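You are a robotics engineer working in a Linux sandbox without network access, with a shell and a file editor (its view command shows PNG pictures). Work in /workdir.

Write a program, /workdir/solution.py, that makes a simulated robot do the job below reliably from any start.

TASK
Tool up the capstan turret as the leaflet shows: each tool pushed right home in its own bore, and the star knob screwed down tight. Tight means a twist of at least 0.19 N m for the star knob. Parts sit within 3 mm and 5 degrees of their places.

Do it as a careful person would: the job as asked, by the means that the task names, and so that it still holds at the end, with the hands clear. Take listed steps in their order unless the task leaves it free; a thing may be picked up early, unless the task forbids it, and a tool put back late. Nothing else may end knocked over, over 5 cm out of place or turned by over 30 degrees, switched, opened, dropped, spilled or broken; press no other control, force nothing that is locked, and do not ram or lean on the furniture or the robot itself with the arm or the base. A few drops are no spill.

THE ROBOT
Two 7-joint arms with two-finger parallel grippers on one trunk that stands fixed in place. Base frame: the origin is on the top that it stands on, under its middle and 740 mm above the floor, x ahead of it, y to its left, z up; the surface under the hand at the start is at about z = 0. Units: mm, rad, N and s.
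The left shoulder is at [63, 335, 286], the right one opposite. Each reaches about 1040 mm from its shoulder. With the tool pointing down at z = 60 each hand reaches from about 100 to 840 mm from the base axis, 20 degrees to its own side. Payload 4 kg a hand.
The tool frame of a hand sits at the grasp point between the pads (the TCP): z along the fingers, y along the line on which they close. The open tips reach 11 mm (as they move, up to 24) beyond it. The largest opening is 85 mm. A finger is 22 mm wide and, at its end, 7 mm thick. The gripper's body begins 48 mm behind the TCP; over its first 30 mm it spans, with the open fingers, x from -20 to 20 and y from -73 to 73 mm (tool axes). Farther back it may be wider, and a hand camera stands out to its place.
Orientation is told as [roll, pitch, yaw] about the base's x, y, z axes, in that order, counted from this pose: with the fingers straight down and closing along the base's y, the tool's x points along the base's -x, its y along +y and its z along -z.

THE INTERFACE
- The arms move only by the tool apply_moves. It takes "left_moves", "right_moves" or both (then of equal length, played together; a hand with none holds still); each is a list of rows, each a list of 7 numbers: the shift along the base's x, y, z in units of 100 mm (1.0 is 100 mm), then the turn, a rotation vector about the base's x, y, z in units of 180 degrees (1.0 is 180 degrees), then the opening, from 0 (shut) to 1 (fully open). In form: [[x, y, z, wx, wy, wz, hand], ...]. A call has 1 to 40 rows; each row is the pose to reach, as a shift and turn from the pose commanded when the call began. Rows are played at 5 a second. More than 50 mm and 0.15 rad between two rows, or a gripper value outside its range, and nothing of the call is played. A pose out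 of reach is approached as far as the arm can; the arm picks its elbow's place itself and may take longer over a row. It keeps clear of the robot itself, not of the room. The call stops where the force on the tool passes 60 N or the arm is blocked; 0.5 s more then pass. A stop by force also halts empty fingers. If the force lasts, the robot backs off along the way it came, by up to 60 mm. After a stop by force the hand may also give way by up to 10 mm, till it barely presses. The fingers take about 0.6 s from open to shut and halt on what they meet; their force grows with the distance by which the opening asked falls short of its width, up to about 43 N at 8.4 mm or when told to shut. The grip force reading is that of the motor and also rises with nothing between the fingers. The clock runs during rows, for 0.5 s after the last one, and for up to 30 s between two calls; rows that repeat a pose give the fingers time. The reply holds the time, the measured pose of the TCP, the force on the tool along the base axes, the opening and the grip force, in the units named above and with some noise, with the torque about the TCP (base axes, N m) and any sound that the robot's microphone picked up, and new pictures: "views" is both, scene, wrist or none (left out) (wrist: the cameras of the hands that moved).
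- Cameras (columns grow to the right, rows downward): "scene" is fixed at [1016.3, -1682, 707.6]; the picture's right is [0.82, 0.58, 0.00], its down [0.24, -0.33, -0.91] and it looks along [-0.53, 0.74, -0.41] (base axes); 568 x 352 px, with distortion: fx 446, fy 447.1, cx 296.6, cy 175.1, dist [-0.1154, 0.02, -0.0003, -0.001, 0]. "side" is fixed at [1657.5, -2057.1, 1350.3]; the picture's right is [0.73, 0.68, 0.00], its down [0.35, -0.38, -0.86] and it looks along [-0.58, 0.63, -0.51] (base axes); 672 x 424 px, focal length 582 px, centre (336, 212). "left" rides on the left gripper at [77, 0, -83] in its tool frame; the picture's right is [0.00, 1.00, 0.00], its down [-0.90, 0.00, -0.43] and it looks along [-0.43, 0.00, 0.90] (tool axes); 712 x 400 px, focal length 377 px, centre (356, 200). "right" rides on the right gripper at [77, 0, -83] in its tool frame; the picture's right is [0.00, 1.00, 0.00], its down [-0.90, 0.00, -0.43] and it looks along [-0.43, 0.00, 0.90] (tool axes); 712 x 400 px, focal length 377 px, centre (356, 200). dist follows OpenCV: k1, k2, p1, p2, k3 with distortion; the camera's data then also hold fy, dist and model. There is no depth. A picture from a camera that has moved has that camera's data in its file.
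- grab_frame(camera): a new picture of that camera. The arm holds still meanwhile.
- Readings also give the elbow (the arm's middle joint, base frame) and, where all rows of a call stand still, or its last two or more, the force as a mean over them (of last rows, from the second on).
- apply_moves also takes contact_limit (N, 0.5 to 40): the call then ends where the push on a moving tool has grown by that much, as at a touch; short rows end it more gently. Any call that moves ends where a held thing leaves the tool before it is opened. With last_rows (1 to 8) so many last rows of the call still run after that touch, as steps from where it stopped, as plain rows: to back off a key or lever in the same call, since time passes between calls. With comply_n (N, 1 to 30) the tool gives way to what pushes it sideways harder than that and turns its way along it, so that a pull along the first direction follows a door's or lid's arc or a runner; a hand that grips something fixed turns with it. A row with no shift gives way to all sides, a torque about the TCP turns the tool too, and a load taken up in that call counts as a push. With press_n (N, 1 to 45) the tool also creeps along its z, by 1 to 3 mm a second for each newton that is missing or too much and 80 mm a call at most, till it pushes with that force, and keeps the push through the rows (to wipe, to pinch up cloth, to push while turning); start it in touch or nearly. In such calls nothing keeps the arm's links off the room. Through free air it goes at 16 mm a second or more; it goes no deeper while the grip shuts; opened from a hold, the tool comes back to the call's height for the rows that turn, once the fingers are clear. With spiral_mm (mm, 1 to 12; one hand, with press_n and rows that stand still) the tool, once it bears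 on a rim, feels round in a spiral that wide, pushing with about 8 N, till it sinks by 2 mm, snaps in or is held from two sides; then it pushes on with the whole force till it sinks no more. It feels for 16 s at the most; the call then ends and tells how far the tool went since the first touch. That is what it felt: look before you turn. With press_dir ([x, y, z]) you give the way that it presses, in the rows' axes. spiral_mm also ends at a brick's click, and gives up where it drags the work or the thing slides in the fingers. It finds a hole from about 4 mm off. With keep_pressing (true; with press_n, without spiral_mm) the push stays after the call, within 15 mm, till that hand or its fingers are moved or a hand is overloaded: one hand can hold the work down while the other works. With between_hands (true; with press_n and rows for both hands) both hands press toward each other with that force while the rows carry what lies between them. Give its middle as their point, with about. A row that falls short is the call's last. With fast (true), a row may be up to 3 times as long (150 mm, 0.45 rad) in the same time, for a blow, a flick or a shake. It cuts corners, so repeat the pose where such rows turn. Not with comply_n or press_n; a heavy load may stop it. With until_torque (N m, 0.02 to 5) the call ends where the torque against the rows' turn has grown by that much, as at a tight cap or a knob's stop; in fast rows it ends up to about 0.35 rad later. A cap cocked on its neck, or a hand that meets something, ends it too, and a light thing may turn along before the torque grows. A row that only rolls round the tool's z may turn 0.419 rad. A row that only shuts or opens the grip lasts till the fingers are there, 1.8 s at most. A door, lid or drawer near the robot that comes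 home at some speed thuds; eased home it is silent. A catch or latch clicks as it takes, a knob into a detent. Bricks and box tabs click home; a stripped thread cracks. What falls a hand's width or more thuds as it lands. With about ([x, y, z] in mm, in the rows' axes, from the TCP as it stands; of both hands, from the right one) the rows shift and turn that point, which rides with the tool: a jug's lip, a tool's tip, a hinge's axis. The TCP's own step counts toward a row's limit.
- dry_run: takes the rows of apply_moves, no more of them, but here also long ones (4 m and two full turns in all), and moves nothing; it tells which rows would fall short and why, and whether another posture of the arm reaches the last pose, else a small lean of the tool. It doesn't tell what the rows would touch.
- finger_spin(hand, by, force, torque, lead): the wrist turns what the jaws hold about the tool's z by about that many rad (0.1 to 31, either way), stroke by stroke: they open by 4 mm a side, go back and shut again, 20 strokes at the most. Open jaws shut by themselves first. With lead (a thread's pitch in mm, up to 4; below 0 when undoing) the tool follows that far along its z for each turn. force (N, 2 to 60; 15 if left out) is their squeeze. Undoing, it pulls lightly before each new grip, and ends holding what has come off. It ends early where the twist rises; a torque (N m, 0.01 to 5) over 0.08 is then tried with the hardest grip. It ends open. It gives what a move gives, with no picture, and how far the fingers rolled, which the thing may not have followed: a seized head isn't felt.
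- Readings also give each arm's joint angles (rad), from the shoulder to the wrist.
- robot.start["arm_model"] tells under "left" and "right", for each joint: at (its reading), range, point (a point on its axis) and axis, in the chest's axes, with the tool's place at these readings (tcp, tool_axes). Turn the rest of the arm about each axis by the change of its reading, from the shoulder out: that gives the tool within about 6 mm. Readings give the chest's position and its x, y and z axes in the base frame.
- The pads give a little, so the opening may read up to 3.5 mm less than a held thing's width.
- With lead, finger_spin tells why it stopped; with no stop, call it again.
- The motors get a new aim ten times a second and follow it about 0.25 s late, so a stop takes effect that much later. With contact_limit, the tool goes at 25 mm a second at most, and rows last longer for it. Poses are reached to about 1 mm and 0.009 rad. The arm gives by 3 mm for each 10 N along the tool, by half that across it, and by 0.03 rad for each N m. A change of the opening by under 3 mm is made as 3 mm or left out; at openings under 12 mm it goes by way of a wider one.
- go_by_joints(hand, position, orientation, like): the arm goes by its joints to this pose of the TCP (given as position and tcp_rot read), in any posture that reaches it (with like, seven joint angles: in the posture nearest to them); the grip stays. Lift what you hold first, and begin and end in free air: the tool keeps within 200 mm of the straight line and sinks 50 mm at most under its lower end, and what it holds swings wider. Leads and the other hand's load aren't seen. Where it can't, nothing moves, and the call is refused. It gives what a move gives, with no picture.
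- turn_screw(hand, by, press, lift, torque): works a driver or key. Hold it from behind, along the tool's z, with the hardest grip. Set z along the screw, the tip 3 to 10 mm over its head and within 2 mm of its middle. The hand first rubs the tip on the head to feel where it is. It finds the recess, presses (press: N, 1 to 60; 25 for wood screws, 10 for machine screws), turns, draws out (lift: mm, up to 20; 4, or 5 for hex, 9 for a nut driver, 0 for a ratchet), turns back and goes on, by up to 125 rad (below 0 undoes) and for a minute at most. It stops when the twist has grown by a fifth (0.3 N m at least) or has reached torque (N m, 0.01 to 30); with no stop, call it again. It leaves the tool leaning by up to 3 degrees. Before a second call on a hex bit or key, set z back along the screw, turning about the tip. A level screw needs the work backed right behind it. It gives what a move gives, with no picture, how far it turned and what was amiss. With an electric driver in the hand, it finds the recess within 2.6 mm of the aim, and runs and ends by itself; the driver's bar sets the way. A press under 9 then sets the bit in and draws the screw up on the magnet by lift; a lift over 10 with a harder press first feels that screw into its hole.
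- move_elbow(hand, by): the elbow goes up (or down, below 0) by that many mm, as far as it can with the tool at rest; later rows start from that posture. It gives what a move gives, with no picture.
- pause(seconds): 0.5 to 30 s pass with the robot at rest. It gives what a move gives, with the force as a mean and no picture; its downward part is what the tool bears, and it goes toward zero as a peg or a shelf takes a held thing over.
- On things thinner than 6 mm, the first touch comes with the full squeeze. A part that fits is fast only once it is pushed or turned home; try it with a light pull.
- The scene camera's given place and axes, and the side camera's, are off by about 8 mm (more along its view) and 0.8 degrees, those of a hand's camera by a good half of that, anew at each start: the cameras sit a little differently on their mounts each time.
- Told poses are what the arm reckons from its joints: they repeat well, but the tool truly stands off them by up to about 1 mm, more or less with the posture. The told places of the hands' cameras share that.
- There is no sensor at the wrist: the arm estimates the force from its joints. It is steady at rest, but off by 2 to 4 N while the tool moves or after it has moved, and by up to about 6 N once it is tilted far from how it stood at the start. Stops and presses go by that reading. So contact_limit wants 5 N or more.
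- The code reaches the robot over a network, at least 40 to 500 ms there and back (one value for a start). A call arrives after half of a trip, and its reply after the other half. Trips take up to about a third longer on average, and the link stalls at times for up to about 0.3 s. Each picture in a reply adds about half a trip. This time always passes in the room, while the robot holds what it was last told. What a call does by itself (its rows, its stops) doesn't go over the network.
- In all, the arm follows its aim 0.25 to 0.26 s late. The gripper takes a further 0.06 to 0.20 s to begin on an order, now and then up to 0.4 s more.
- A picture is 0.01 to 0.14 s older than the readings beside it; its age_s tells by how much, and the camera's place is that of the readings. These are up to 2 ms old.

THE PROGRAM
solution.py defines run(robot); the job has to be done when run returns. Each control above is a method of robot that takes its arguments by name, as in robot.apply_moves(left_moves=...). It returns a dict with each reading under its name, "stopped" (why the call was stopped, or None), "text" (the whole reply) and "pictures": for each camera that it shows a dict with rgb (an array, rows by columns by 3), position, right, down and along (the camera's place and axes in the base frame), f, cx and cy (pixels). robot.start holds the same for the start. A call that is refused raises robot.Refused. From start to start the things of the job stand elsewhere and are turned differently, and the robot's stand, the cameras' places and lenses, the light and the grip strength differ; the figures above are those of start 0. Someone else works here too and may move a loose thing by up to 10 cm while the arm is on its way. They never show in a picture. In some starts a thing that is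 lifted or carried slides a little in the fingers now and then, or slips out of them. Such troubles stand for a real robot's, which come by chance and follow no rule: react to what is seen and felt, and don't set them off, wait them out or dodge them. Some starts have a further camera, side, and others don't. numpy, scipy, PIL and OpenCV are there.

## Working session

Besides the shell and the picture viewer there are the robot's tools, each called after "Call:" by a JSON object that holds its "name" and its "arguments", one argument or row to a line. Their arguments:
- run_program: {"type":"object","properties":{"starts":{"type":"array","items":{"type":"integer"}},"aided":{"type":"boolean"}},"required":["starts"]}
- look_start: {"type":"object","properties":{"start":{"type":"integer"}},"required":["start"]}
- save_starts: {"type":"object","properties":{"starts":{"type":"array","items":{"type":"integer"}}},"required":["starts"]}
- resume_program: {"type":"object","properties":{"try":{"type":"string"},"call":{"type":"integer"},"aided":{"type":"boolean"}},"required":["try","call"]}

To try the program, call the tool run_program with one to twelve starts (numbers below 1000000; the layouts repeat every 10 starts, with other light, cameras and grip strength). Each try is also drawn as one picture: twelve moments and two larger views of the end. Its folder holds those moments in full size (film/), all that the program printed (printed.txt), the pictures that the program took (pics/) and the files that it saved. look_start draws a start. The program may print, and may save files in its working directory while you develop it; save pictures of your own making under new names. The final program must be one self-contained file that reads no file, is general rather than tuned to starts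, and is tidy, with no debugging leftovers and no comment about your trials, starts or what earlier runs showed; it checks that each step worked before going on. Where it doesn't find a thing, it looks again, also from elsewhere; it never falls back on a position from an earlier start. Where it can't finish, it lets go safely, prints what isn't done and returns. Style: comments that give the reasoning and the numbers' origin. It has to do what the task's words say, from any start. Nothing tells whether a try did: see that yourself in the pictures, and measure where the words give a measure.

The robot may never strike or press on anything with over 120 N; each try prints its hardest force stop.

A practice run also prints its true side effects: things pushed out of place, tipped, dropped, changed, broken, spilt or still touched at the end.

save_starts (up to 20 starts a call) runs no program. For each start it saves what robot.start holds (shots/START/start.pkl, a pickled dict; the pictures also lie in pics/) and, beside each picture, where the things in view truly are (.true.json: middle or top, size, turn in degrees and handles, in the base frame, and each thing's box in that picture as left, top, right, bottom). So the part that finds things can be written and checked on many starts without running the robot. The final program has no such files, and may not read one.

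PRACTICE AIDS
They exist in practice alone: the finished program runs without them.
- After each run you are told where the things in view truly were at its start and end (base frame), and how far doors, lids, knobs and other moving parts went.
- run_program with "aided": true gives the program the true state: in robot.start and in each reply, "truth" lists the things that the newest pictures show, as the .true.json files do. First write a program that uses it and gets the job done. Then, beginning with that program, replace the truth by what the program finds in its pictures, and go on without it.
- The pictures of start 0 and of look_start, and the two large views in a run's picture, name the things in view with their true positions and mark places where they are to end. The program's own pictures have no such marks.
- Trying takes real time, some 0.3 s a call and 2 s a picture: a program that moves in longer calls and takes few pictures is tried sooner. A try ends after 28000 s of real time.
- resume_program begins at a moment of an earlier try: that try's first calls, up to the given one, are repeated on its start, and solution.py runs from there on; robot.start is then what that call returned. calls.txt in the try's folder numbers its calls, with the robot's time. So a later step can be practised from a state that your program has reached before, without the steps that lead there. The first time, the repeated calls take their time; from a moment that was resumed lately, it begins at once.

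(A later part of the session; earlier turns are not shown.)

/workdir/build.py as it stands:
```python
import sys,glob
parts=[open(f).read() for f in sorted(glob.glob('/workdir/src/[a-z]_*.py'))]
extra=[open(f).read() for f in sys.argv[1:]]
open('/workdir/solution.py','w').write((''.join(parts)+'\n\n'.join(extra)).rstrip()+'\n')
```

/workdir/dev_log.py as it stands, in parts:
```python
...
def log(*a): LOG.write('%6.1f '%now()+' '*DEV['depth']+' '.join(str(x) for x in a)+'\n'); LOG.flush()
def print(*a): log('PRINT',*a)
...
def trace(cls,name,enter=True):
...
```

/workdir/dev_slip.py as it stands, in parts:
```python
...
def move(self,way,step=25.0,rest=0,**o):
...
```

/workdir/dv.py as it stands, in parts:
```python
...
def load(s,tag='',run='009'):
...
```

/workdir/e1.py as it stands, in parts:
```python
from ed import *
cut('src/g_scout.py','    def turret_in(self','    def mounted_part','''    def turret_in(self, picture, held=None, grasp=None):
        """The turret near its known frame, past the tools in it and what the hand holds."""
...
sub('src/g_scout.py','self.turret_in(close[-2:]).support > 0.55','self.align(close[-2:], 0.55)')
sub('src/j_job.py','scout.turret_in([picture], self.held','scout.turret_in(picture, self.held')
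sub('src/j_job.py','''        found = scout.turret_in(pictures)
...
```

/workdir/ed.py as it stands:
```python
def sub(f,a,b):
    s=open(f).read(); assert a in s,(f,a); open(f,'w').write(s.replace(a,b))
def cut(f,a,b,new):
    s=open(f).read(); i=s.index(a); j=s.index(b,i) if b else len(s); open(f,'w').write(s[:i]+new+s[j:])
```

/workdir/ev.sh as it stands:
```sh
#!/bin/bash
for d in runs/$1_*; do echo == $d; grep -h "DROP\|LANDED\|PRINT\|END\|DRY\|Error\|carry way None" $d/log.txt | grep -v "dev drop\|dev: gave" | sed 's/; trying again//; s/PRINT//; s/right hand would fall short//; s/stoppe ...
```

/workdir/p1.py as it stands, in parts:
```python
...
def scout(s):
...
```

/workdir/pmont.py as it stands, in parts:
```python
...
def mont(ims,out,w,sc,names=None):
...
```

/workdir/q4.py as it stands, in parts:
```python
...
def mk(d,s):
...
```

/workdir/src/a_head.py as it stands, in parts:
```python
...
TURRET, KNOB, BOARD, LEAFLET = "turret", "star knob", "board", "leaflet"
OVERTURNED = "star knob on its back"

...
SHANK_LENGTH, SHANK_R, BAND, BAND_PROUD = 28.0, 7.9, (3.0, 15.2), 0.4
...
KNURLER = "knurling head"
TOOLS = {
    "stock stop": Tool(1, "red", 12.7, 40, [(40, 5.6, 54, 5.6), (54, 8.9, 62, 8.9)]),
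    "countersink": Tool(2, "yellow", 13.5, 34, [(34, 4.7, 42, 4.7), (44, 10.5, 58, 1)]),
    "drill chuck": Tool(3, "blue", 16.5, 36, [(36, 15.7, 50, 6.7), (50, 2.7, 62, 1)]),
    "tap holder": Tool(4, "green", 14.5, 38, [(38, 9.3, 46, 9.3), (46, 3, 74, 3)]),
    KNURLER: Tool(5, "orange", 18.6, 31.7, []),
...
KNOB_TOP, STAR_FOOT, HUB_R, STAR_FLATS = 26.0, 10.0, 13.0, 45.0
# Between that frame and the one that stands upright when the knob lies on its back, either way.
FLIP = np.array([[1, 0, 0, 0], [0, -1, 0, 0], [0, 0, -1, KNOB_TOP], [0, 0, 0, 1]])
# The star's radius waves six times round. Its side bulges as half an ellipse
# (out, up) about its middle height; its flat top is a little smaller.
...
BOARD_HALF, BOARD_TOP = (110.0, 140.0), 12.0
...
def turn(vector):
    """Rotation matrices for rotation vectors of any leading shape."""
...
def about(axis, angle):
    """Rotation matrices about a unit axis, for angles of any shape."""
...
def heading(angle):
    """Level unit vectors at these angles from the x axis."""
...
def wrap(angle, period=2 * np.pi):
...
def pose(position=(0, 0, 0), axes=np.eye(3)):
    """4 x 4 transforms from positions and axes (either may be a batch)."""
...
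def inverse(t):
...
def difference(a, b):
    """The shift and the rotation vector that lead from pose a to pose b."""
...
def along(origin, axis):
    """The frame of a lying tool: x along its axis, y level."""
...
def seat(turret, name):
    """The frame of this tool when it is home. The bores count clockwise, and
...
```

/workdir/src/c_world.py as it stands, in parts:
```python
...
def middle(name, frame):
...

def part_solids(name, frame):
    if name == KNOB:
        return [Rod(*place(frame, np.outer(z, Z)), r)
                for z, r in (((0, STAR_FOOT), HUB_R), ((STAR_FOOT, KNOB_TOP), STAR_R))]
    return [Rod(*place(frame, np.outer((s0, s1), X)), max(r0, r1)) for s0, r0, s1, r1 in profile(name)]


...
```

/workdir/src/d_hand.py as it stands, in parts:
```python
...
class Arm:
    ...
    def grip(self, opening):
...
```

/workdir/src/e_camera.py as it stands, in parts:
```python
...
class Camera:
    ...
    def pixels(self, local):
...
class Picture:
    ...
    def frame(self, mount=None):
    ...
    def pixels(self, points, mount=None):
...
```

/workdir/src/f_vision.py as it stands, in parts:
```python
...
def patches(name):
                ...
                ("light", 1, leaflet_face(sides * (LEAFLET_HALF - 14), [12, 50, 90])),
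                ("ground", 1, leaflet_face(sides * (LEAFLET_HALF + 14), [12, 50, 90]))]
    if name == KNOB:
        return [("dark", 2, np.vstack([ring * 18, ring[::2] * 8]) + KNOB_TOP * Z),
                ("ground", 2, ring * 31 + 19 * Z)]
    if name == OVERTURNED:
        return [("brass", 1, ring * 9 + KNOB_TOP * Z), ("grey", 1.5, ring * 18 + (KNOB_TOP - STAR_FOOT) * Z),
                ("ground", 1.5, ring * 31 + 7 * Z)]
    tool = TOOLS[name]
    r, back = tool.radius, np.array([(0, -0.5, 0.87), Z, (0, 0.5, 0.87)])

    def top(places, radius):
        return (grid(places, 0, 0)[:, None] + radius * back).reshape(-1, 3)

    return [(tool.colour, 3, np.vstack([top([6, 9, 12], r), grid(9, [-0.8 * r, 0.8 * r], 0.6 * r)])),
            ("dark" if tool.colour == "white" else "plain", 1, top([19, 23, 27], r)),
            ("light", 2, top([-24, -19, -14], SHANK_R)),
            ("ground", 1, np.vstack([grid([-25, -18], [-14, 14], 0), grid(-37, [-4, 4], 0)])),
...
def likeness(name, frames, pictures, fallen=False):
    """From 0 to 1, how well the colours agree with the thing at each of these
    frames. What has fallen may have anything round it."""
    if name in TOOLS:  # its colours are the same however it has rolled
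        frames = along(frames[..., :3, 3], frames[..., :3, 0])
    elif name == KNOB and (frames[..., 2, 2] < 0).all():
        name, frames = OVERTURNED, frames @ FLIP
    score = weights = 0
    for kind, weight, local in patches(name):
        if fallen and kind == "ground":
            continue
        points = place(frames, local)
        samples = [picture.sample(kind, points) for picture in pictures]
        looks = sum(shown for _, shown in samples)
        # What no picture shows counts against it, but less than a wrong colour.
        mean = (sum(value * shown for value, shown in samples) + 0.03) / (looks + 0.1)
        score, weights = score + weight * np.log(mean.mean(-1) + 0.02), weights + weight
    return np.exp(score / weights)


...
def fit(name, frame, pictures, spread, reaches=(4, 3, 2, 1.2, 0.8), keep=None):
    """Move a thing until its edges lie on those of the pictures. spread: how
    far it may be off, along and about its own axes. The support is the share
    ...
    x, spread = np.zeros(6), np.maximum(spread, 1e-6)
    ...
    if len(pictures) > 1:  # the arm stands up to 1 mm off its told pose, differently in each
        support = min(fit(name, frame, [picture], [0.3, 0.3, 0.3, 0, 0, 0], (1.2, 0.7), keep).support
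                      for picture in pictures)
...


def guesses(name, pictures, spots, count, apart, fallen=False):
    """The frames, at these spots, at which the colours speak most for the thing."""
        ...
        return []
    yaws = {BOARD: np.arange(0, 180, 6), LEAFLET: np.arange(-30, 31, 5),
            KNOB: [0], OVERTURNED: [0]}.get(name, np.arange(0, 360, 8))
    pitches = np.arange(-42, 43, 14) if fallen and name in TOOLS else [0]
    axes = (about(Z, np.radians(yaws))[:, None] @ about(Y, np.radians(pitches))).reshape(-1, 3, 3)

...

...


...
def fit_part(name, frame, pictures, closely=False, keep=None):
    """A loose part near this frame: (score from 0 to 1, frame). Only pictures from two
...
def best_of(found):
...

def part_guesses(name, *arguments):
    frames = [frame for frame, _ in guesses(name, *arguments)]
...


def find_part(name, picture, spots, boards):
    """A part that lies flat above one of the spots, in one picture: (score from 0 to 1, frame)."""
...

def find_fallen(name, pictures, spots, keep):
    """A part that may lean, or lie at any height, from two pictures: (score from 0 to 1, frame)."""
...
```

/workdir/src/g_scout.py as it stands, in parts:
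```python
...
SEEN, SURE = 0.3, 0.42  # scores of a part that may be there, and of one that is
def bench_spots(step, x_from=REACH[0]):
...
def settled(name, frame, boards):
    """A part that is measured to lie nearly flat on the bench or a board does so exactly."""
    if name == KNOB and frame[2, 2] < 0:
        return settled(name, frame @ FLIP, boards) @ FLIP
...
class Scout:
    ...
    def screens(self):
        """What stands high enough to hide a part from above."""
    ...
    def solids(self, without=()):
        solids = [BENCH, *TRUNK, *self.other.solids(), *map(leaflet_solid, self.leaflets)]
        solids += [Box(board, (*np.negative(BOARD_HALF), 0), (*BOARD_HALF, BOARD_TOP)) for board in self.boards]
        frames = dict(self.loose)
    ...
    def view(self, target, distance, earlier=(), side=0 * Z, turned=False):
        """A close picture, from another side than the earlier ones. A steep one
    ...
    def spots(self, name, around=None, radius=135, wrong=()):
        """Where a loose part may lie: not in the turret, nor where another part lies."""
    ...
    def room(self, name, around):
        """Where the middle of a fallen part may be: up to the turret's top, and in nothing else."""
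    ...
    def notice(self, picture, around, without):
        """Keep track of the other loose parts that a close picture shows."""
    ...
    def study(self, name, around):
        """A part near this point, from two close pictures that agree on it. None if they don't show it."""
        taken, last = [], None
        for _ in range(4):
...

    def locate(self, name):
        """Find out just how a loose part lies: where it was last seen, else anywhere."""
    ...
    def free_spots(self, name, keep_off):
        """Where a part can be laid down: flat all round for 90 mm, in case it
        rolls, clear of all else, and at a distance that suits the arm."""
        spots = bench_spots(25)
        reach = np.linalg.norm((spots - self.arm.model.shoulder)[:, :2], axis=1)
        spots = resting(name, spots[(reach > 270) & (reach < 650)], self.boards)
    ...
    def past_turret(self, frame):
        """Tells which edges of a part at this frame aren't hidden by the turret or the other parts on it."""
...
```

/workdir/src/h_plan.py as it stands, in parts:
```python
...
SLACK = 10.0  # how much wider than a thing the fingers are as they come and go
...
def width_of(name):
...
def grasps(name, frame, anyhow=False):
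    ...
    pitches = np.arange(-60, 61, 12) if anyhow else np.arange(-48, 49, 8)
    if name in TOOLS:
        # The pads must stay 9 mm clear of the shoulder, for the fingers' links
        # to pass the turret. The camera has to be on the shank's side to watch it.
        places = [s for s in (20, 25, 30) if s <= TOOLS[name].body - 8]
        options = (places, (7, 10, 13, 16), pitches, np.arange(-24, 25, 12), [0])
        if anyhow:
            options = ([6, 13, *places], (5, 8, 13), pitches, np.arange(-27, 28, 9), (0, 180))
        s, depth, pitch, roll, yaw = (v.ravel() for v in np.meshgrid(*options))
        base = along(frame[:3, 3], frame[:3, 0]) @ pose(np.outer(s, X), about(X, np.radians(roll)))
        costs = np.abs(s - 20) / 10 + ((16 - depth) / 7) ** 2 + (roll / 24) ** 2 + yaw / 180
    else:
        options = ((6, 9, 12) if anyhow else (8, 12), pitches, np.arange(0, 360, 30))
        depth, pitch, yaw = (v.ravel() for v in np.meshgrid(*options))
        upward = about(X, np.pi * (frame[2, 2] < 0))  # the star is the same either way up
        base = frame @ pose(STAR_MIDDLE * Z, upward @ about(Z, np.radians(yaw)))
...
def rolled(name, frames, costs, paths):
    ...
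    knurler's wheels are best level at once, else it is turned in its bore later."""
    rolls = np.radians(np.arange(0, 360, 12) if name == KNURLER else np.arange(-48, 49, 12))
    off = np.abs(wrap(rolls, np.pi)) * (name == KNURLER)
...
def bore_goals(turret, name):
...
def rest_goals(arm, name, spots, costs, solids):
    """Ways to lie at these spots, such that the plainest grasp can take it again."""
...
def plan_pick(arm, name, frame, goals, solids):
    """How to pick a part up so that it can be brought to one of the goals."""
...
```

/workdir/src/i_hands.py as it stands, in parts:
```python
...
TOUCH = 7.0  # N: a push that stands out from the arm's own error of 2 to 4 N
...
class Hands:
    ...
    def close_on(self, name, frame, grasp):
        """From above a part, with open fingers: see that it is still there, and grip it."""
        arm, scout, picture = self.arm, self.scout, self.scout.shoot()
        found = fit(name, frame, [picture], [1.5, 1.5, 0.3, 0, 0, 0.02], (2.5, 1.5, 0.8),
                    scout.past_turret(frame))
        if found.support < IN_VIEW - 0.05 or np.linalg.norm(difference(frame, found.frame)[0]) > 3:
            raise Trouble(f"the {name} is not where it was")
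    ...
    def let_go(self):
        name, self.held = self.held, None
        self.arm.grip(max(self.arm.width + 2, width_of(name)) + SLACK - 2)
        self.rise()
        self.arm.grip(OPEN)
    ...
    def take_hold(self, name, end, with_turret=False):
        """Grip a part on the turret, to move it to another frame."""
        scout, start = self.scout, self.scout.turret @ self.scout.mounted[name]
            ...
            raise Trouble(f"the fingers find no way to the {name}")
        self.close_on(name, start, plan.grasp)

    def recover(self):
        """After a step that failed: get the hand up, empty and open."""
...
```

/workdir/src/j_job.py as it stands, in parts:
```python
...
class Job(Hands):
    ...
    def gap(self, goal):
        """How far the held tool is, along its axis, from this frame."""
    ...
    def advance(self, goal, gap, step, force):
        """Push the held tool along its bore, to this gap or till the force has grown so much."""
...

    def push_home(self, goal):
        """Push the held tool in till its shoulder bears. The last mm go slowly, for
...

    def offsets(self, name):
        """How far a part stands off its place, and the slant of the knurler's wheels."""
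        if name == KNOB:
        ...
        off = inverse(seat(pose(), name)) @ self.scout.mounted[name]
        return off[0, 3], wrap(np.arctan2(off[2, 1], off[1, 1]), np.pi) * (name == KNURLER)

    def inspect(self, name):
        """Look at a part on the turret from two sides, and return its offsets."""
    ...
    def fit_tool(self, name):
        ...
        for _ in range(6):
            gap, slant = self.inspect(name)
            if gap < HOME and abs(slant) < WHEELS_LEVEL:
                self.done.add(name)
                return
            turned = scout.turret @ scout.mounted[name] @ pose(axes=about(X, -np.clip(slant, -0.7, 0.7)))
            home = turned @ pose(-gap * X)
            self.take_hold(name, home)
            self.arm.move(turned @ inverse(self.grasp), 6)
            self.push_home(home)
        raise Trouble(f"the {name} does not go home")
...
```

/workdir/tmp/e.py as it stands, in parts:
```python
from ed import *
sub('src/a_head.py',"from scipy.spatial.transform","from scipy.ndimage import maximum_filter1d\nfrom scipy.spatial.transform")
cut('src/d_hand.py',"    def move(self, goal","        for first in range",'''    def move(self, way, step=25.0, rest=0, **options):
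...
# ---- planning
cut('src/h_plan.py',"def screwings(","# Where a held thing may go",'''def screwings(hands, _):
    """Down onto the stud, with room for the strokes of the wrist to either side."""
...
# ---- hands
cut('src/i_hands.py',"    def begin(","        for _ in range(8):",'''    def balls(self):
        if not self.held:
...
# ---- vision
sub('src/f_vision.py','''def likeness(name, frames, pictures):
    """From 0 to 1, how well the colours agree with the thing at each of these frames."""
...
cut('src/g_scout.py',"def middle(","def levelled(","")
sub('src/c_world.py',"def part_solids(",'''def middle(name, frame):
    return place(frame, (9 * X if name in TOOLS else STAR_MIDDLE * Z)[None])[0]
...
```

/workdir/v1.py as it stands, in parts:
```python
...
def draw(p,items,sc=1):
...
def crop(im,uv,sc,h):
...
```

```bash
cd /workdir && awk '/pic 8[5-7]/{f=1} f{print} /pic 98/{exit}' runs/019_start24/log.txt | cut -c1-230 | grep -v "pic [0-9]*$"; echo; awk '/pic 13[6-8]/{f=1} f{print} /pic 143/{exit}' runs/019_start21/log.txt | cut -c1-230 | grep -v "pic [0-9]*$"
```

```text
 926.2    apply_moves {} p [ 134.8 -804.8  111.3] F [-0.9 -1.4  0.4] T [ 0.13 -0.13 -0.14] w 43.8 |
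 927.1    apply_moves {} p [ 134.8 -803.6  111.1] F [-0.6 -1.6  0.5] T [ 0.22 -0.12 -0.08] w 43.8 |
 931.4    apply_moves {'contact_limit': 10.0} p [ 135.1 -803.7   26.7] F [-0.1 -0.5  1. ] T [ 0.05 -0.08 -0.15] w 43.8 |
 932.8    apply_moves {} p [ 135.1 -803.9   26.9] F [-0.2 -0.8  0.8] T [ 0.07 -0.07 -0.15] w 33.6 |
 932.8   pic 86 TRUTH ('capstan ', [246.0, -636.0, 49.0], 86.0) ('drill ch', [137.0, -801.0, 17.0], -134.0)
 932.8   < held_part Fit(0.59 [21.3  0.3  8.6] rpy[179.9   0.8 179.9]) cpu 0.1
 932.8  < pick True cpu 1.4
 932.8  > insert drill chuck
 932.8   carry way 20 z 41..83 cpu 0.9
 942.8   apply_moves {'contact_limit': 14.0} p [ 138.6 -713.    74.7] F [-0.5 -1.7 -1.9] T [ 0.18 -0.04 -0.18] w 33.6 |
 942.8   > aim_at [ 199.7 -683.7   63.8] rpy[   0.    -0.  -153.6]
 942.8    pic 87 TRUTH ('capstan ', [246.0, -636.0, 49.0], 86.0) ('drill ch', [142.0, -711.0, 65.0], -154.0)
 942.8    < held_part Fit(0.62 [20.1  0.2  9.5] rpy[179.9  -0.9 179.9]) cpu 0.1
 942.8    < turret_in Fit(0.83 [ 243.8 -661.2   -0. ] rpy[ 0.   0.  86.5]) cpu 0.1
 942.8   < aim_at [ 199.7 -683.7   63.8] rpy[   0.    -0.  -153.6] cpu 0.3
 949.0   apply_moves {'contact_limit': 8.0} p [ 165.8 -700.3   75.8] F [-5.1 -1.2 -3.9] T [ 0.27 -0.08  0.09] w 33.6 |
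 949.0   > push_home [ 199.7 -683.7   63.8] rpy[   0.    -0.  -153.6]
 950.5    apply_moves {'contact_limit': 11.0} p [ 166.2 -700.2   75.7] F [-1.3 -0.6 -4.9] T [ 0.13 -0.08 -0.01] w 33.6 | stopped in row 4 (right hand): the force on the tool changed by as much as was asked; the commanded pose now 
 953.1    apply_moves {'contact_limit': 9.0} p [ 166.1 -700.3   75.7] F [-1.8 -1.  -4.9] T [ 0.17 -0.09  0.01] w 33.6 | stopped in row 10 (right hand): the force on the tool changed by as much as was asked; the commanded pose now 
 953.1    > let_go
 957.4  > inspect drill chuck
 966.3   < turret_in Fit(0.76 [ 244.4 -661.3   -0.2] rpy[ 0.   0.  86.3]) cpu 0.2
 966.3   < mounted_part [0.647, '[-34.   59.4  63.1] rpy[  0.    0.8 120.2]'] cpu 0.1
 966.3  < inspect [18.4, 0.0] cpu 0.8
 966.3  > take_hold drill chuck [ 199.4 -683.2   63.1] rpy[   0.     0.8 -153.5]
 973.5   < begin Plan(grasp [20.  -0.   6.9] rpy[0. 0. 0.] goal [ 199.4 -683.2   63.1] rpy[   0.     0.8 -153.5]) cpu 1.4
 973.5   > close_on drill chuck [ 182.9 -691.4   62.9] rpy[   0.     0.8 -153.5] [20.  -0.   6.9] rpy[-180.    0.  180.]
 976.0    apply_moves {} p [ 164.5 -699.7  154.2] F [-0.2 -1.6  0.8] T [ 0.21 -0.01 -0.1 ] w 43.0 |
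 977.0    apply_moves {} p [ 165.7 -700.9  155.2] F [-0.3 -1.7  0.8] T [ 0.29  0.06 -0.01] w 43.0 |
 981.1    apply_moves {'contact_limit': 10.0} p [ 165.9 -700.4   69.5] F [-1.  -1.4  1.1] T [ 0.13 -0.13  0.02] w 43.0 |
 982.9    apply_moves {} p [ 165.6 -700.1   69.7] F [-1.8  0.3  1.4] T [ 0.17 -0.07  0.02] w 33.6 |
 983.7  > push_home [ 199.4 -683.2   63.1] rpy[   0.     0.8 -153.5]
 985.5   apply_moves {'contact_limit': 11.0} p [ 167.2 -699.4   70.1] F [-1.3 -0.6  0.7] T [ 0.14 -0.14 -0.05] w 33.6 | stopped in row 5 (right hand): the force on the tool changed by as much as was asked; the commanded pose now l
 988.2   apply_moves {'contact_limit': 9.0} p [ 167.4 -699.3   70.1] F [-1.2 -1.4  0.6] T [ 0.14 -0.11 -0.06] w 33.6 | stopped in row 10 (right hand): the force on the tool changed by as much as was asked; the commanded pose now l
 988.2   > let_go
 992.6  > inspect drill chuck
1005.7   < turret_in Fit(0.84 [ 244.7 -661.    -0.6] rpy[ 0.   0.  86.6]) cpu 0.2
1005.7   < mounted_part [0.673, '[-32.9  57.8  63.5] rpy[ -0.    0.9 119.8]'] cpu 0.1
1005.7  < inspect [16.469, -0.0] cpu 0.8
1005.7  > take_hold drill chuck [ 199.8 -683.1   63.2] rpy[  -0.     0.9 -153.7]
1023.3   < begin Plan(grasp [20.  -0.   6.9] rpy[-0.  0. -0.] goal [ 199.8 -683.1   63.2] rpy[  -0.     0.9 -153.7]) cpu 1.5
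1023.3   > close_on drill chuck [ 185.1 -690.4   62.9] rpy[  -0.     0.9 -153.7] [20.  -0.   6.9] rpy[ 180.    0. -180.]
1025.2    apply_moves {} p [ 167.2 -699.4  155. ] F [ 0.  -1.1  0.4] T [ 0.02 -0.03 -0.14] w 43.0 |
1026.1    apply_moves {} p [ 167.2 -700.1  154. ] F [-0.4 -0.7  0.4] T [-0.01 -0.03 -0.08] w 43.0 |
1030.2    apply_moves {'contact_limit': 10.0} p [ 167.3 -699.6   69.1] F [0.1 0.1 1.6] T [-0.09  0.03 -0.16] w 43.0 |
1032.0    apply_moves {} p [ 167.2 -699.5   69.5] F [-0.6  0.8  1.7] T [-0.06  0.01 -0.1 ] w 33.6 |
1033.0  > push_home [ 199.8 -683.1   63.2] rpy[  -0.     0.9 -153.7]
1034.7   apply_moves {'contact_limit': 11.0} p [ 169.9 -698.    69.8] F [1.7 0.9 0.7] T [-0.01  0.16 -0.15] w 33.6 | stopped in row 5 (right hand): the force on the tool changed by as much as was asked; the commanded pose now lies
1037.6   apply_moves {'contact_limit': 9.0} p [ 170.3 -698.    69.9] F [1.1 1.3 1.1] T [-0.01 -0.06 -0.02] w 33.6 | stopped in row 11 (right hand): the force on the tool changed by as much as was asked; the commanded pose now lies
1037.6   > let_go
1042.0  > inspect drill chuck
1055.2   < turret_in Fit(0.84 [ 244.7 -661.2   -0.6] rpy[ 0.   0.  86.6]) cpu 0.2
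1055.2   < mounted_part [0.648, '[-31.   55.1  64.1] rpy[ -0.    0.7 119.9]'] cpu 0.1
1055.2  < inspect [13.211, -0.0] cpu 0.8
1055.2  > take_hold drill chuck [ 199.7 -683.    63.7] rpy[  -0.     0.7 -153.5]
1072.6   < begin Plan(grasp [20.  -0.   6.9] rpy[-0.  0. -0.] goal [ 199.7 -683.    63.7] rpy[  -0.     0.7 -153.5]) cpu 1.5
1072.6   > close_on drill chuck [ 187.8 -688.9   63.5] rpy[  -0.     0.7 -153.5] [20.  -0.   6.9] rpy[180.   0. 180.]
1074.6    apply_moves {} p [ 170.1 -697.8  155.2] F [-0.2 -1.3 -0.2] T [ 0.1  -0.02 -0.13] w 43.8 |
1075.5    apply_moves {} p [ 170.2 -699.   155. ] F [-0.1 -0.9 -0.4] T [ 0.09 -0.04 -0.15] w 43.8 |
1079.8    apply_moves {'contact_limit': 10.0} p [ 170.4 -698.3   69.9] F [-0.3 -1.2  1.1] T [ 0.15 -0.08  0.01] w 43.8 |
1081.6    apply_moves {} p [ 170.1 -698.1   70.1] F [-0.6 -0.7  0.8] T [ 0.22 -0.11  0.03] w 33.6 |
1082.5  > push_home [ 199.7 -683.    63.7] rpy[  -0.     0.7 -153.5]
1084.0   apply_moves {'contact_limit': 11.0} p [ 173.2 -696.7   70.2] F [-8.6 -4.2  2.4] T [ 0.23 -0.02 -0.09] w 33.6 |
1088.3   apply_moves {'contact_limit': 9.0} p [ 181.4 -692.1   70.3] F [-1.1 -0.9  0.5] T [ 0.11 -0.3   0.02] w 33.6 | stopped in row 18 (right hand): the force on the tool changed by as much as was asked; the commanded pose now l
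1088.3   > let_go
1092.6  > inspect drill chuck

1575.5    apply_moves {} p [ 307.  -170.1  113.2] F [-0.7 -0.3  2.7] T [0.07 0.11 0.01] w 39.4 |
1576.4    apply_moves {} p [ 306.5 -171.1  112.3] F [-0.6 -1.   3. ] T [0.3  0.13 0.07] w 39.4 |
1580.8    apply_moves {'contact_limit': 10.0} p [ 306.4 -171.8   27.4] F [-2.8 -0.4  2.8] T [ 0.27 -0.33  0.21] w 39.4 |
1582.0    apply_moves {} p [ 306.4 -171.7   27.7] F [-2.3 -0.1  4. ] T [ 0.19 -0.31  0.18] w 29.2 |
1582.0   pic 137 TRUTH ('capstan ', [220.0, -685.0, 49.0], 97.0) ('tap hold', [305.0, -169.0, 15.0], 154.0)
1582.0   < held_part Fit(0.47 [20.7 -0.4 12.3] rpy[ 179.8   -0.8 -179.9]) cpu 0.1
1582.0  < pick True cpu 1.2
1582.0  > insert tap holder
1582.0   carry way 78 z 43..84 cpu 0.9
1593.2   apply_moves {'contact_limit': 14.0} p [ 334.7 -329.    83.1] F [-0.4 -0.9 -1.5] T [0.17 0.14 0.07] w 29.2 |
1601.1   apply_moves {'contact_limit': 14.0} p [ 262.8 -489.6   83.8] F [-0.6 -0.9 -0.2] T [ 0.28  0.36 -0.18] w 29.2 |
1610.9   apply_moves {'contact_limit': 14.0} p [  98.8 -634.8   83.3] F [-1.  -0.2 -0.9] T [0.13 0.2  0.09] w 29.2 |
1613.5   apply_moves {'contact_limit': 14.0} p [ 113.4 -663.    76.7] F [-0.8 -0.3 -1.4] T [0.35 0.06 0.14] w 29.2 |
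1613.5   > aim_at [ 176.1 -689.4   63.4] rpy[ -0.   -0.  156.7]
1613.5    pic 138 TRUTH ('capstan ', [220.0, -685.0, 49.0], 97.0) ('tap hold', [111.0, -663.0, 61.0], 157.0)
1613.5    < held_part Fit(0.49 [20.8 -0.1 15.7] rpy[179.8   6.1 179.9]) cpu 0.1
1613.5    < turret_in Fit(0.68 [ 222.5 -708.7   -0.3] rpy[-0.  -0.  96.7]) cpu 0.1
1613.5   < aim_at [ 176.1 -689.4   63.4] rpy[ -0.   -0.  156.7] cpu 0.3
1620.1   apply_moves {'contact_limit': 8.0} p [ 140.1 -673.1   76.2] F [-0.7  0.  -2.8] T [0.26 0.12 0.12] w 29.2 |
1620.1   > push_home [ 176.1 -689.4   63.4] rpy[ -0.   -0.  156.7]
1621.7    apply_moves {'contact_limit': 11.0} p [ 141.7 -673.7   76.9] F [-0.7  0.4 -0.8] T [0.29 0.17 0.11] w 29.2 | stopped in row 4 (right hand): the force on the tool changed by as much as was asked; the commanded pose now lie
1624.6    apply_moves {'contact_limit': 9.0} p [ 141.7 -673.7   76.9] F [-0.7 -1.2 -0.6] T [0.48 0.22 0.14] w 29.2 | stopped in row 10 (right hand): the force on the tool changed by as much as was asked; the commanded pose now lie
1624.6    > let_go
1629.0  > inspect tap holder
1642.8   < turret_in Fit(0.81 [ 222.8 -708.7    0.1] rpy[-0.  -0.  96.8]) cpu 0.2
1642.8   < mounted_part [0.444, '[33.6 57.9 62.6] rpy[-0.   0.6 60. ]'] cpu 0.2
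1642.8  < inspect [16.927, -0.0] cpu 0.8
1642.8  > take_hold tap holder [ 176.8 -688.9   62.9] rpy[ -0.    0.6 156.8]
1660.3   < begin Plan(grasp [20.   0.   7.3] rpy[-0.  0.  0.] goal [ 176.8 -688.9   62.9] rpy[ -0.    0.6 156.8]) cpu 2.0
1660.3   > close_on tap holder [ 161.3 -682.2   62.7] rpy[ -0.    0.6 156.8] [20.   0.   7.3] rpy[180.   0. 180.]
1662.7    apply_moves {} p [ 142.7 -674.3  155. ] F [-2.4  0.2  2.3] T [-0.04 -0.2   0.02] w 39.8 |
1663.7    apply_moves {} p [ 143.3 -673.6  153.8] F [-1.5 -0.6  2. ] T [ 0.14 -0.17  0.09] w 39.8 |
1667.8    apply_moves {'contact_limit': 10.0} p [ 143.7 -674.2   68.5] F [-2.5 -1.3  1.7] T [ 0.38 -0.29  0.12] w 39.8 |
1669.2    apply_moves {} p [ 143.5 -674.9   69.1] F [-2.7 -2.9  3.4] T [ 0.24 -0.17  0.02] w 29.2 |
1670.2  > push_home [ 176.8 -688.9   62.9] rpy[ -0.    0.6 156.8]
1671.7   apply_moves {'contact_limit': 11.0} p [ 143.9 -675.3   69.4] F [-0.6 -1.9  2.4] T [ 0.12 -0.06  0.06] w 29.2 | stopped in row 3 (right hand): the force on the tool changed by as much as was asked; the commanded pose now l
1674.5   apply_moves {'contact_limit': 9.0} p [ 144.  -675.3   69.3] F [-2.2 -3.1  1.8] T [ 0.16 -0.14 -0.22] w 29.2 | stopped in row 11 (right hand): the force on the tool changed by as much as was asked; the commanded pose now l
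1674.5   > let_go
1678.9  > inspect tap holder
```

```bash
cd /workdir && cat > q7.py <<'EOF'
exec(open('q4.py').read().rsplit("if __name__",1)[0])
def L(run,k): return pickle.load(open(glob.glob(f'runs/{run}/{k:03d}_*.pkl')[0],'rb'))
if __name__=='__main__':
  ims=[]
  for run,ks,c in [('019_start21',[29,30,31,46],(362,-549,31)),('019_start21',[164,165,166,167],(240,-702,101)),('019_start24',[107,108,109,110],(260,-626,106)),('019_start28',[129,130,131,132],(287,-264,106))]:
    for k in ks:
        d=L(run,k); sc=mk(d,int(run[-2:])); p=Picture(d,sc.camera,[]); 
        ims.append(crop(draw(p,[],2),p.pixels(np.array([c],float))[0],2,80))
  mont(ims,'tmp/m.png',4,1)
EOF
python q7.py
```

```text
(no output)
```

View /workdir/tmp/m.png

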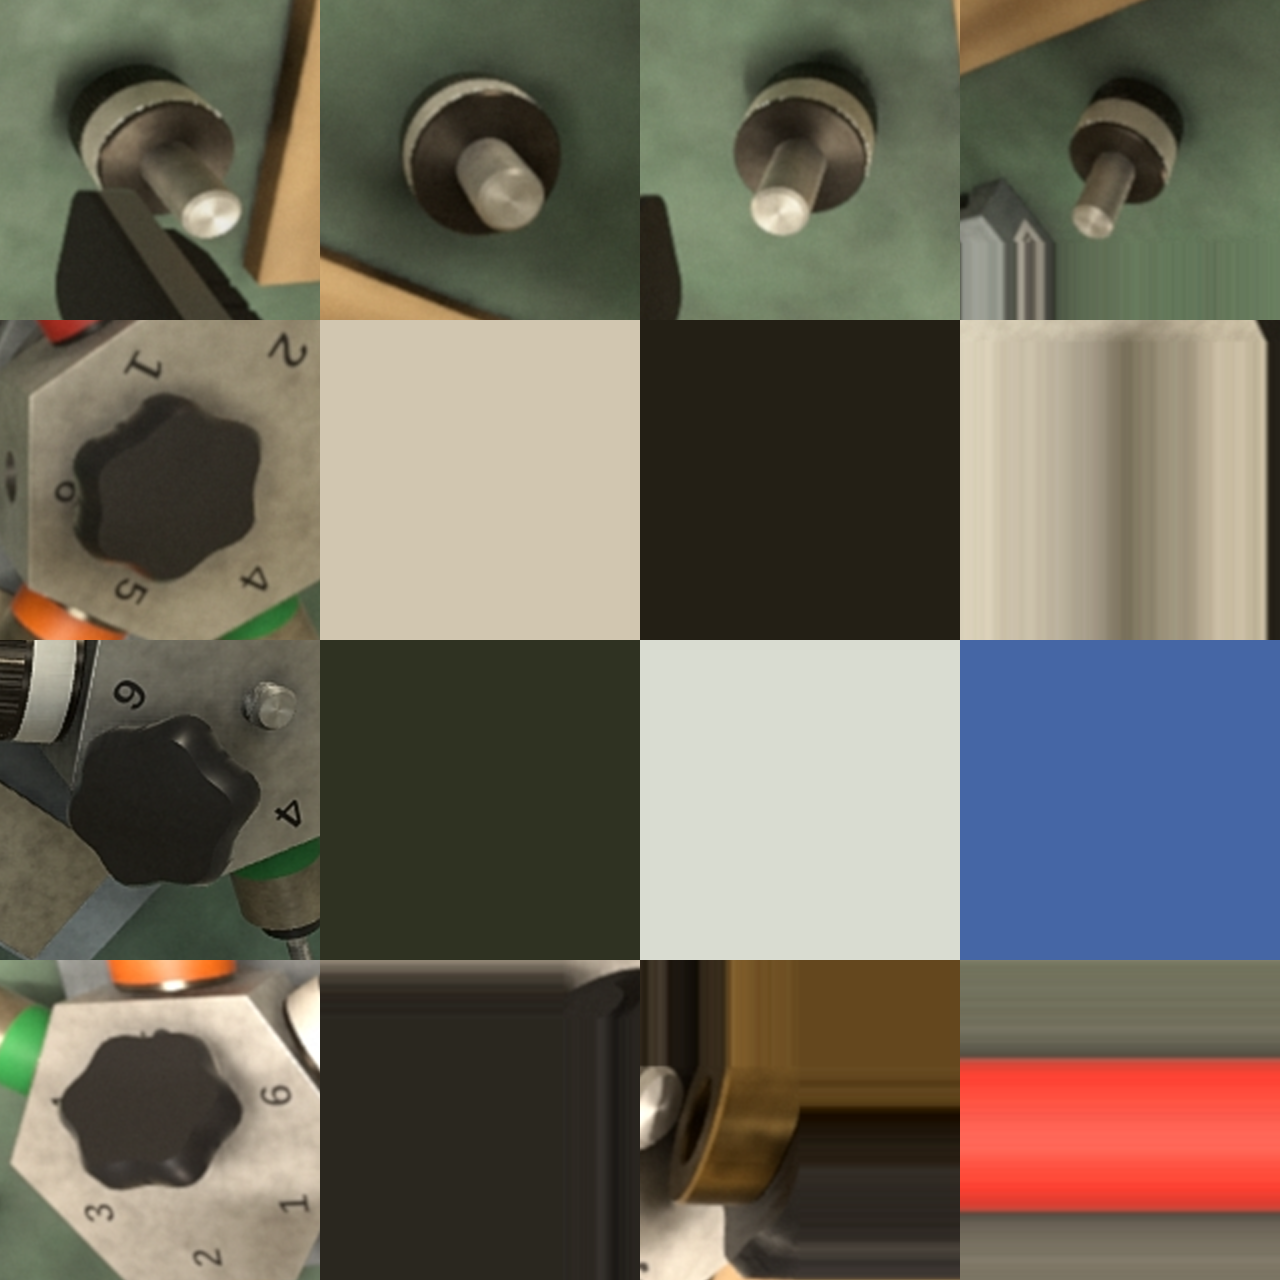

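```bash
cd /workdir && python - <<'EOF'
import json,glob
for t in json.load(open(glob.glob('/workdir/shots/0/pics/*side.true.json')[0])) if glob.glob('/workdir/shots/0/pics/*side.true.json') else []:
    print(t if isinstance(t,str) else (t['name'],t['size']))
EOF
cat > e2.py <<'EOF'
from ed import *
sub('src/a_head.py','OVERTURNED = "star knob on its back"','OVERTURNED, UPENDED = "star knob on its back", "tool on its working end"')
sub('src/a_head.py','''# Between that frame and the one that stands upright when the knob lies on its back, either way.
FLIP = np.array([[1, 0, 0, 0], [0, -1, 0, 0], [0, 0, -1, KNOB_TOP], [0, 0, 0, 1]])
''','')
sub('src/a_head.py','''BOARD_HALF, BOARD_TOP''','''# A part that falls may stay upset: the knob on its back, the two stubby tools on their
# working ends. For each: what it then looks like, how much higher than usual an upright
# frame in it stands, and its own frame in that one.
FLIP = np.array([[1, 0, 0, 0], [0, -1, 0, 0], [0, 0, -1, KNOB_TOP], [0, 0, 0, 1]])
UPEND = np.array([[0, 0, 1, 0], [0, 1, 0, 0], [-1, 0, 0, 0], [0, 0, 0, 1]])
UPSETS = {KNOB: (OVERTURNED, 0.0, FLIP), "die holder": (UPENDED, 13.5, UPEND), KNURLER: (UPENDED, 25.0, UPEND)}

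BOARD_HALF, BOARD_TOP''')
sub('src/c_world.py','''def part_solids(''','''def upset(name, frames):
    return np.all(frames[..., 2, 0] < -0.9 if name in TOOLS else frames[..., 2, 2] < 0)


def part_solids(''')
sub('src/f_vision.py','''    tool = TOOLS[name]
    r, back =''','''    if name == UPENDED:
        return [("light", 1, ring * 4 + SHANK_LENGTH * Z), ("grey", 1.5, ring * 15), ("ground", 1.5, ring * 33 - 15 * Z)]
    tool = TOOLS[name]
    r, back =''')
sub('src/f_vision.py','''    if name in TOOLS:  # its colours are the same however it has rolled
        frames = along(frames[..., :3, 3], frames[..., :3, 0])
    elif name == KNOB and (frames[..., 2, 2] < 0).all():
        name, frames = OVERTURNED, frames @ FLIP
''','''    if name in UPSETS and upset(name, frames):
        name, frames = UPSETS[name][0], frames @ inverse(UPSETS[name][2])
    elif name in TOOLS:  # its colours are the same however it has rolled
        frames = along(frames[..., :3, 3], frames[..., :3, 0])
''')
sub('src/f_vision.py','''    yaws = {BOARD: np.arange(0, 180, 6), LEAFLET: np.arange(-30, 31, 5),
            KNOB: [0], OVERTURNED: [0]}.get(name, np.arange(0, 360, 8))
''','''    yaws = {BOARD: np.arange(0, 180, 6), LEAFLET: np.arange(-30, 31, 5),
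            KNOB: [0], OVERTURNED: [0], UPENDED: [0]}.get(name, np.arange(0, 360, 8))
''')
sub('src/f_vision.py','''    if name in TOOLS:
        pitches = np.radians([-14''','''    if name in TOOLS:
        if upset(name, frame):
            return frame[None]
        pitches = np.radians([-14''')
sub('src/f_vision.py','about(X, np.pi * (frame[2, 2] < 0))','about(X, np.pi * upset(name, frame))')
cut('src/f_vision.py','def part_guesses','def find_part','''def part_guesses(name, pictures, spots, *arguments):
    frames = [frame for frame, _ in guesses(name, pictures, spots, *arguments)]
    if name in UPSETS:
        looks, higher, turned = UPSETS[name]
        frames += [frame @ turned for frame, _ in guesses(looks, pictures, spots + higher * Z, *arguments)]
    return frames


''')
sub('src/f_vision.py','[0.3, 0.3, 0.3, 0, 0, 0], (1.2, 0.7), keep)','[0.5, 0.5, 0.5, 0, 0, 0], (1.6, 1, 0.7), keep)')
sub('src/g_scout.py','if name == KNOB and frame[2, 2] < 0:','if name == KNOB and upset(name, frame):')
cut('src/g_scout.py','''        taken, last = [], None''','    def locate','''        taken = []
        for count in range(1, 6):
            # The knurler's wheels show how it has rolled, but only from the front.
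            known = self.loose.get(name)
            side = known[:3, 0] if name == KNURLER and known is not None else 0 * Z
            taken.append(self.view(around, 250 if known is None else 190, taken[-2:], side))
            self.notice(taken[-1], around, name)
            found = find_part(name, taken[-1], self.spots(name, around), self.boards)
            if count > 1:
                both = fit_part(name, found[1], taken[-2:], closely=True) if found[0] > SEEN - 0.05 else found
                if both[0] <= SURE:
                    both = find_fallen(name, taken[-2:], self.room(name, around), self.past_turret)
                if both[0] > SURE:
                    return both[1]
                found = best_of([found, both])
            # It takes two pictures of one place to see a part that doesn't lie flat.
            if found[0] > (SEEN if count > 1 else SURE):
                self.loose[name], around = found[1], middle(name, found[1])
            elif count > 2:
                break
        return None

''')
sub('src/g_scout.py','spots = bench_spots(25)\n','spots = bench_spots(25, 55)\n')
sub('src/h_plan.py','''        options = (places, (7, 10, 13, 16), pitches, np.arange(-24, 25, 12), [0])
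        if anyhow:
            options = ([6, 13, *places], (5, 8, 13), pitches, np.arange(-27, 28, 9), (0, 180))
        s, depth, pitch, roll, yaw = (v.ravel() for v in np.meshgrid(*options))
        base = along(frame[:3, 3], frame[:3, 0]) @ pose(np.outer(s, X), about(X, np.radians(roll)))
        costs = np.abs(s - 20) / 10 + ((16 - depth) / 7) ** 2 + (roll / 24) ** 2 + yaw / 180
''','''        options, standing = (places, (7, 10, 13, 16), pitches, np.arange(-24, 25, 12), [0]), upset(name, frame)
        if standing:
            options = ([13, 18], (8, 13), (-60, -48, -36), np.arange(0, 360, 15), (0, 180) if anyhow else [0])
        elif anyhow:
            options = ([6, 13, *places], (5, 8, 13), pitches, np.arange(-27, 28, 9), (0, 180))
        s, depth, pitch, roll, yaw = (v.ravel() for v in np.meshgrid(*options))
        base = frame if standing else along(frame[:3, 3], frame[:3, 0])
        base = base @ pose(np.outer(s, X), about(X, np.radians(roll)))
        costs = np.abs(s - 20) / 10 + ((16 - depth) / 7) ** 2 + (roll / 24) ** 2 * (not standing) + yaw / 180
''')
sub('src/h_plan.py','about(X, np.pi * (frame[2, 2] < 0))','about(X, np.pi * upset(name, frame))')
sub('src/h_plan.py','rolls = np.radians(np.arange(0, 360, 12) if name == KNURLER else np.arange(-48, 49, 12))','rolls = np.radians(np.arange(0, 360, 12))')
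sub('src/i_hands.py','''        found = fit(name, frame, [picture], [1.5, 1.5, 0.3, 0, 0, 0.02], (2.5, 1.5, 0.8),
                    scout.past_turret(frame))
''','''        upright = frame[2, :3] ** 2  # its height is known better than one picture tells it
        found = fit(name, frame, [picture], [*(1.5 - 1.2 * upright), *(0.02 * upright)], (2.5, 1.5, 0.8),
                    scout.past_turret(frame))
''')
sub('src/i_hands.py','''        name, self.held = self.held, None
        self.arm.grip(max(self.arm.width + 2, width_of(name)) + SLACK - 2)
''','''        wide, self.held = max(self.arm.width, width_of(self.held) - 2) + SLACK, None
        self.arm.grip(wide)
''')
cut('src/j_job.py','    def push_home','    def offsets','''    def wiggle(self, goal):
        """A shank that is a degree askew wedges. Work it loose as by hand, under a light push and in a
        dying circle about the bore's mouth. It is flat, for the pads yield up and down but not sideways."""
        left, mouth = np.linspace(1, 0, 24), goal @ pose(-5 * X)
        spins = np.roll(heading(6 * np.pi * left) * left[:, None], 1, axis=1) * [0, 0.06, 0.02]
        way = mouth @ pose(axes=turn(spins)) @ inverse(mouth) @ self.arm.aim
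        self.arm.move(way, 7, press_n=10, press_dir=(-goal[:3, 0]).tolist())

    def push_home(self, goal):
        """Push the held tool in till its shoulder bears. The last mm go slowly, for
        a stop comes 0.25 s late and the turret slides at about 16 N."""
        if self.gap(goal) > 4:
            self.advance(goal, 3, 3, TOUCH + 4)
        for _ in range(3):
            self.advance(goal, -4, 0.6, TOUCH + 2)
            if self.gap(goal) < 2.5:
                break
            self.wiggle(goal)
        self.let_go()

''')
sub('src/j_job.py','''            turned = scout.turret @ scout.mounted[name] @ pose(axes=about(X, -np.clip(slant, -0.7, 0.7)))
            home = turned @ pose(-gap * X)
            self.take_hold(name, home)
            self.arm.move(turned @ inverse(self.grasp), 6)
''','''            _, roll = difference(seat(pose(), name), scout.mounted[name])
            roll = roll @ seat(pose(), name)[:3, 0] - np.clip(slant, -0.7, 0.7)
            home = seat(scout.turret, name) @ pose(axes=about(X, roll))
            self.take_hold(name, home)
            self.arm.move(home @ pose(gap * X) @ inverse(self.grasp), 6)
''')
EOF
PYTHONPATH=. python e2.py; python build.py; grep -n '"size"' -A4 shots/0/pics/*side*true.json | head -0; python - <<'EOF'
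import pickle,glob
d=pickle.load(open('/workdir/runs/019_start21/030_locate.pkl','rb'))
seen={}
for f in sorted(glob.glob('/workdir/runs/019_start21/00*.pkl')):
    for t in pickle.load(open(f,'rb'))['truth']: seen[t['name']]=t['size']
print(seen)
EOF
```

```text
time_s
thingsTraceback (most recent call last):
  File "<stdin>", line 5, in <module>
KeyError: 'size'
```

```bash
cd /workdir && cat > e3.py <<'EOF'
from ed import *
sub('src/j_job.py','''            gap, slant = self.inspect(name)
''','''            gap, roll = self.inspect(name)
            slant = wrap(roll, np.pi) * (name == KNURLER)
''')
cut('src/j_job.py','            _, roll = difference(seat','            self.arm.move(home @','''            level = pose(axes=about(X, roll - np.clip(slant, -0.7, 0.7)))
            home = self.take_hold(name, seat(scout.turret, name) @ level)
''')
sub('src/j_job.py','''        """How far a part stands off its place, and the slant of the knurler's wheels."""''','''        """How far a part stands off its place, and how a tool has rolled in its bore."""''')
sub('src/j_job.py','return off[0, 3], wrap(np.arctan2(off[2, 1], off[1, 1]), np.pi) * (name == KNURLER)','return off[0, 3], np.arctan2(off[2, 1], off[1, 1])')
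sub('src/i_hands.py','''        """Grip a part on the turret, to move it to another frame."""''','''        """Grip a part on the turret, to move it to the frame `end`. Returns that frame
        as the arm reckons it in this posture."""''')
sub('src/i_hands.py','''        self.close_on(name, start, plan.grasp)
''','''        self.close_on(name, start, plan.grasp)
        return self.arm.pose @ self.grasp @ inverse(start) @ end
''')
EOF
PYTHONPATH=. python e3.py; python build.py; cat > q8.py <<'EOF'
exec(open('q7.py').read().rsplit("if __name__",1)[0])
seen={}
for f in sorted(glob.glob('/workdir/runs/019_start21/00*.pkl')):
    for t in pickle.load(open(f,'rb'))['truth']: seen[t['name']]=t.get('size')
print(seen)
D=[L('019_start21',k) for k in (29,30,31,46)]; sc=mk(D[0],21); P=[Picture(d,sc.camera,sc.screens()) for d in D]; c=np.array([362,-549,31.]); n='die holder'; sc.loose.pop(n,None)
ims=[]
for p in P:
    t0=time.time(); s,f=find_part(n,p,sc.spots(n),sc.boards); print('flat %.2f'%s,f[:3,3],f[:3,0],'%.1f'%(time.time()-t0)); ims.append(crop(draw(p,[(n,f)],2),p.pixels(c[None])[0],2,80))
for a,b in ((0,1),(1,2),(2,3)):
    s,f=find_part(n,P[b],sc.spots(n),sc.boards); s,f=fit_part(n,f,[P[a],P[b]],closely=True); print('pair %.2f'%s,f[:3,3],f[:3,0])
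    s,g=find_fallen(n,[P[a],P[b]],sc.room(n,c),sc.past_turret); print('fallen %.2f'%s,g[:3,3],g[:3,0])
f=settled(n,f,sc.boards); sc.loose[n]=f
cells=bench_spots(10); sc.bare=lambda p: np.ones(p.shape[:-1],bool)&(p[...,0]<470)
arm=sc.arm; arm.reply=dict(arm.reply); arm.reply['right_joint angles']=D[1]['q']
t0=time.time(); pl=plan_pick(arm,n,f,bore_goals(sc.turret,n),sc.solids([n])); print('direct',pl and pl.grasp,time.time()-t0)
spots=sc.free_spots(n,[sc.turret[:3,3]]); g=rest_goals(arm,n,spots+3*Z,np.linalg.norm(spots-f[:3,3],axis=1)/200,sc.solids([n]))
t0=time.time(); pl=plan_pick(arm,n,f,g,sc.solids([n])); print('aside',pl and (pl.grasp,pl.path[3],pl.goal@inverse(pl.grasp)),time.time()-t0)
mont(ims,'tmp/m.png',4,1)
EOF
python q8.py
```

```text
{'capstan turret': [210.0, 116.0, 98.0], 'stock stop': [90.0, 26.0, 26.0], 'countersink': [86.0, 27.0, 27.0], 'drill chuck': [90.0, 33.0, 33.0], 'tap holder': [102.0, 29.0, 29.0], 'knurling head': [74.0, 37.0, 37.0], 'die holder': [62.0, 41.0, 41.0], 'star knob': [45.0, 49.0, 26.0], 'vee block': [40.0, 45.0, 25.0], 'turret leaflet': [420.0, 193.0, 265.0], 'setting block': [60.0, 40.0, 20.0], 'brown postal box right front ear': None, 'brown postal box right side': None, 'brown postal box inner wall': None, 'slip gauge case': [72.0, 44.0, 22.0], 'brown postal box wall top': None, 'brown postal box left front ear': None, 'brown postal box left side': None, 'turret parts board': [220.0, 280.0, 15.0], 'brown postal box left back ear': None, 'brown postal box front wall': None, 'brown postal box left lid wing': None, 'brown postal box back wall': None, 'brown postal box': [163.0, 143.0, 3.0]}
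flat 0.16 [ 349.12 -558.54   30.8 ] [-0.    0.05 -1.  ] 0.3
flat 0.68 [ 361.71 -549.14   36.63] [-0.02  0.01 -1.  ] 0.3
flat 0.38 [ 356.04 -546.68   28.32] [ 0.12 -0.05 -0.99] 0.2
flat 0.55 [ 360.89 -549.14   33.94] [-0.01 -0.   -1.  ] 0.3
pair 0.66 [ 360.97 -548.92   34.72] [-0.01  0.   -1.  ]
fallen 0.26 [ 358.23 -548.3    24.89] [ 0.01 -0.   -1.  ]
pair 0.69 [ 360.54 -548.66   33.38] [-0.    0.01 -1.  ]
fallen 0.49 [ 362.81 -549.48   28.78] [-0.05  0.03 -1.  ]
pair 0.62 [ 360.57 -548.94   33.58] [-0.01  0.01 -1.  ]
fallen 0.40 [ 360.55 -548.75   19.74] [ 0.01  0.01 -1.  ]
direct None 2.000530481338501
aside (array([[-0.81, -0.42, -0.42, 13.88],
       [-0.  ,  0.71, -0.71,  0.  ],
       [ 0.59, -0.57, -0.57,  3.84],
       [ 0.  ,  0.  ,  0.  ,  1.  ]]), array([[  -0.41,   -0.71,   -0.58,  368.49],
       [  -0.43,    0.71,   -0.56, -540.85],
       [   0.81,    0.01,   -0.59,   24.69],
       [   0.  ,    0.  ,    0.  ,    1.  ]]), array([[   0.38,   -0.86,   -0.33,  326.03],
       [  -0.72,   -0.5 ,    0.49, -136.94],
       [  -0.59,    0.05,   -0.81,   34.75],
       [   0.  ,    0.  ,    0.  ,    1.  ]])) 0.6438043117523193
```

```bash
cd /workdir && sed -i 's/KNURLER: (UPENDED, 25.0, UPEND)/KNURLER: (UPENDED, 27.4, UPEND)/' src/a_head.py && cat >> dev_log.py <<'EOF'
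trace(Job,'wiggle')
_adv=Job.advance
def adv(self,goal,*a): _adv(self,goal,*a); log('gap %.1f'%self.gap(goal))
Job.advance=adv
_wig=Job.wiggle
def wig(self,goal): _wig(self,goal); log('WIGGLED gap %.1f'%self.gap(goal))
Job.wiggle=wig
EOF
cat > dev_wedge.py <<'EOF'
RNGW=np.random.default_rng(int(time.time()*1000)%100000)
_aim=Job.aim_at
def aim(self,goal):
    g=_aim(self,goal)
    if self.held in TOOLS:
        p,y=RNGW.choice([-1,1])*RNGW.uniform(1.5,5),RNGW.uniform(-1.2,1.2); log('ASKEW',self.held,round(p,1),round(y,1))
        local=(inverse(g)[:3,:3]@np.array([seat(self.scout.turret,self.held)[:3,1]*p+Z*y]).T)[:,0]
        self.grasp=self.grasp@pose(-28*X)@pose(axes=turn(np.radians(local)))@pose(28*X)
    return g
Job.aim_at=aim
EOF
sed 's/^QUOTA=.*/QUOTA=lambda n: {KNOB:2,"die holder":2}.get(n,0)/' dev_slip.py > dev_slip2.py; python build.py dev_log.py dev_wedge.py dev_slip2.py; sed -i 's/DROP\\|LANDED/DROP\\|ASKEW\\|WIGGLED\\|LANDED/' ev.sh; cat ev.sh
```

```text
#!/bin/bash
for d in runs/$1_*; do echo == $d; grep -h "DROP\|ASKEW\|WIGGLED\|LANDED\|PRINT\|END\|DRY\|Error\|carry way None" $d/log.txt | grep -v "dev drop\|dev: gave" | sed 's/; trying again//; s/PRINT//; s/right hand would fall short//; s/stopped in row [0-9]* (right hand)//; s/; the commanded pose.*//' | cut -c1-130 | awk '{k=$0; sub(/^ *[0-9.]+ +/,"",k); c[k]++; if(c[k]<2) print}' | tr -s ' '; done
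```

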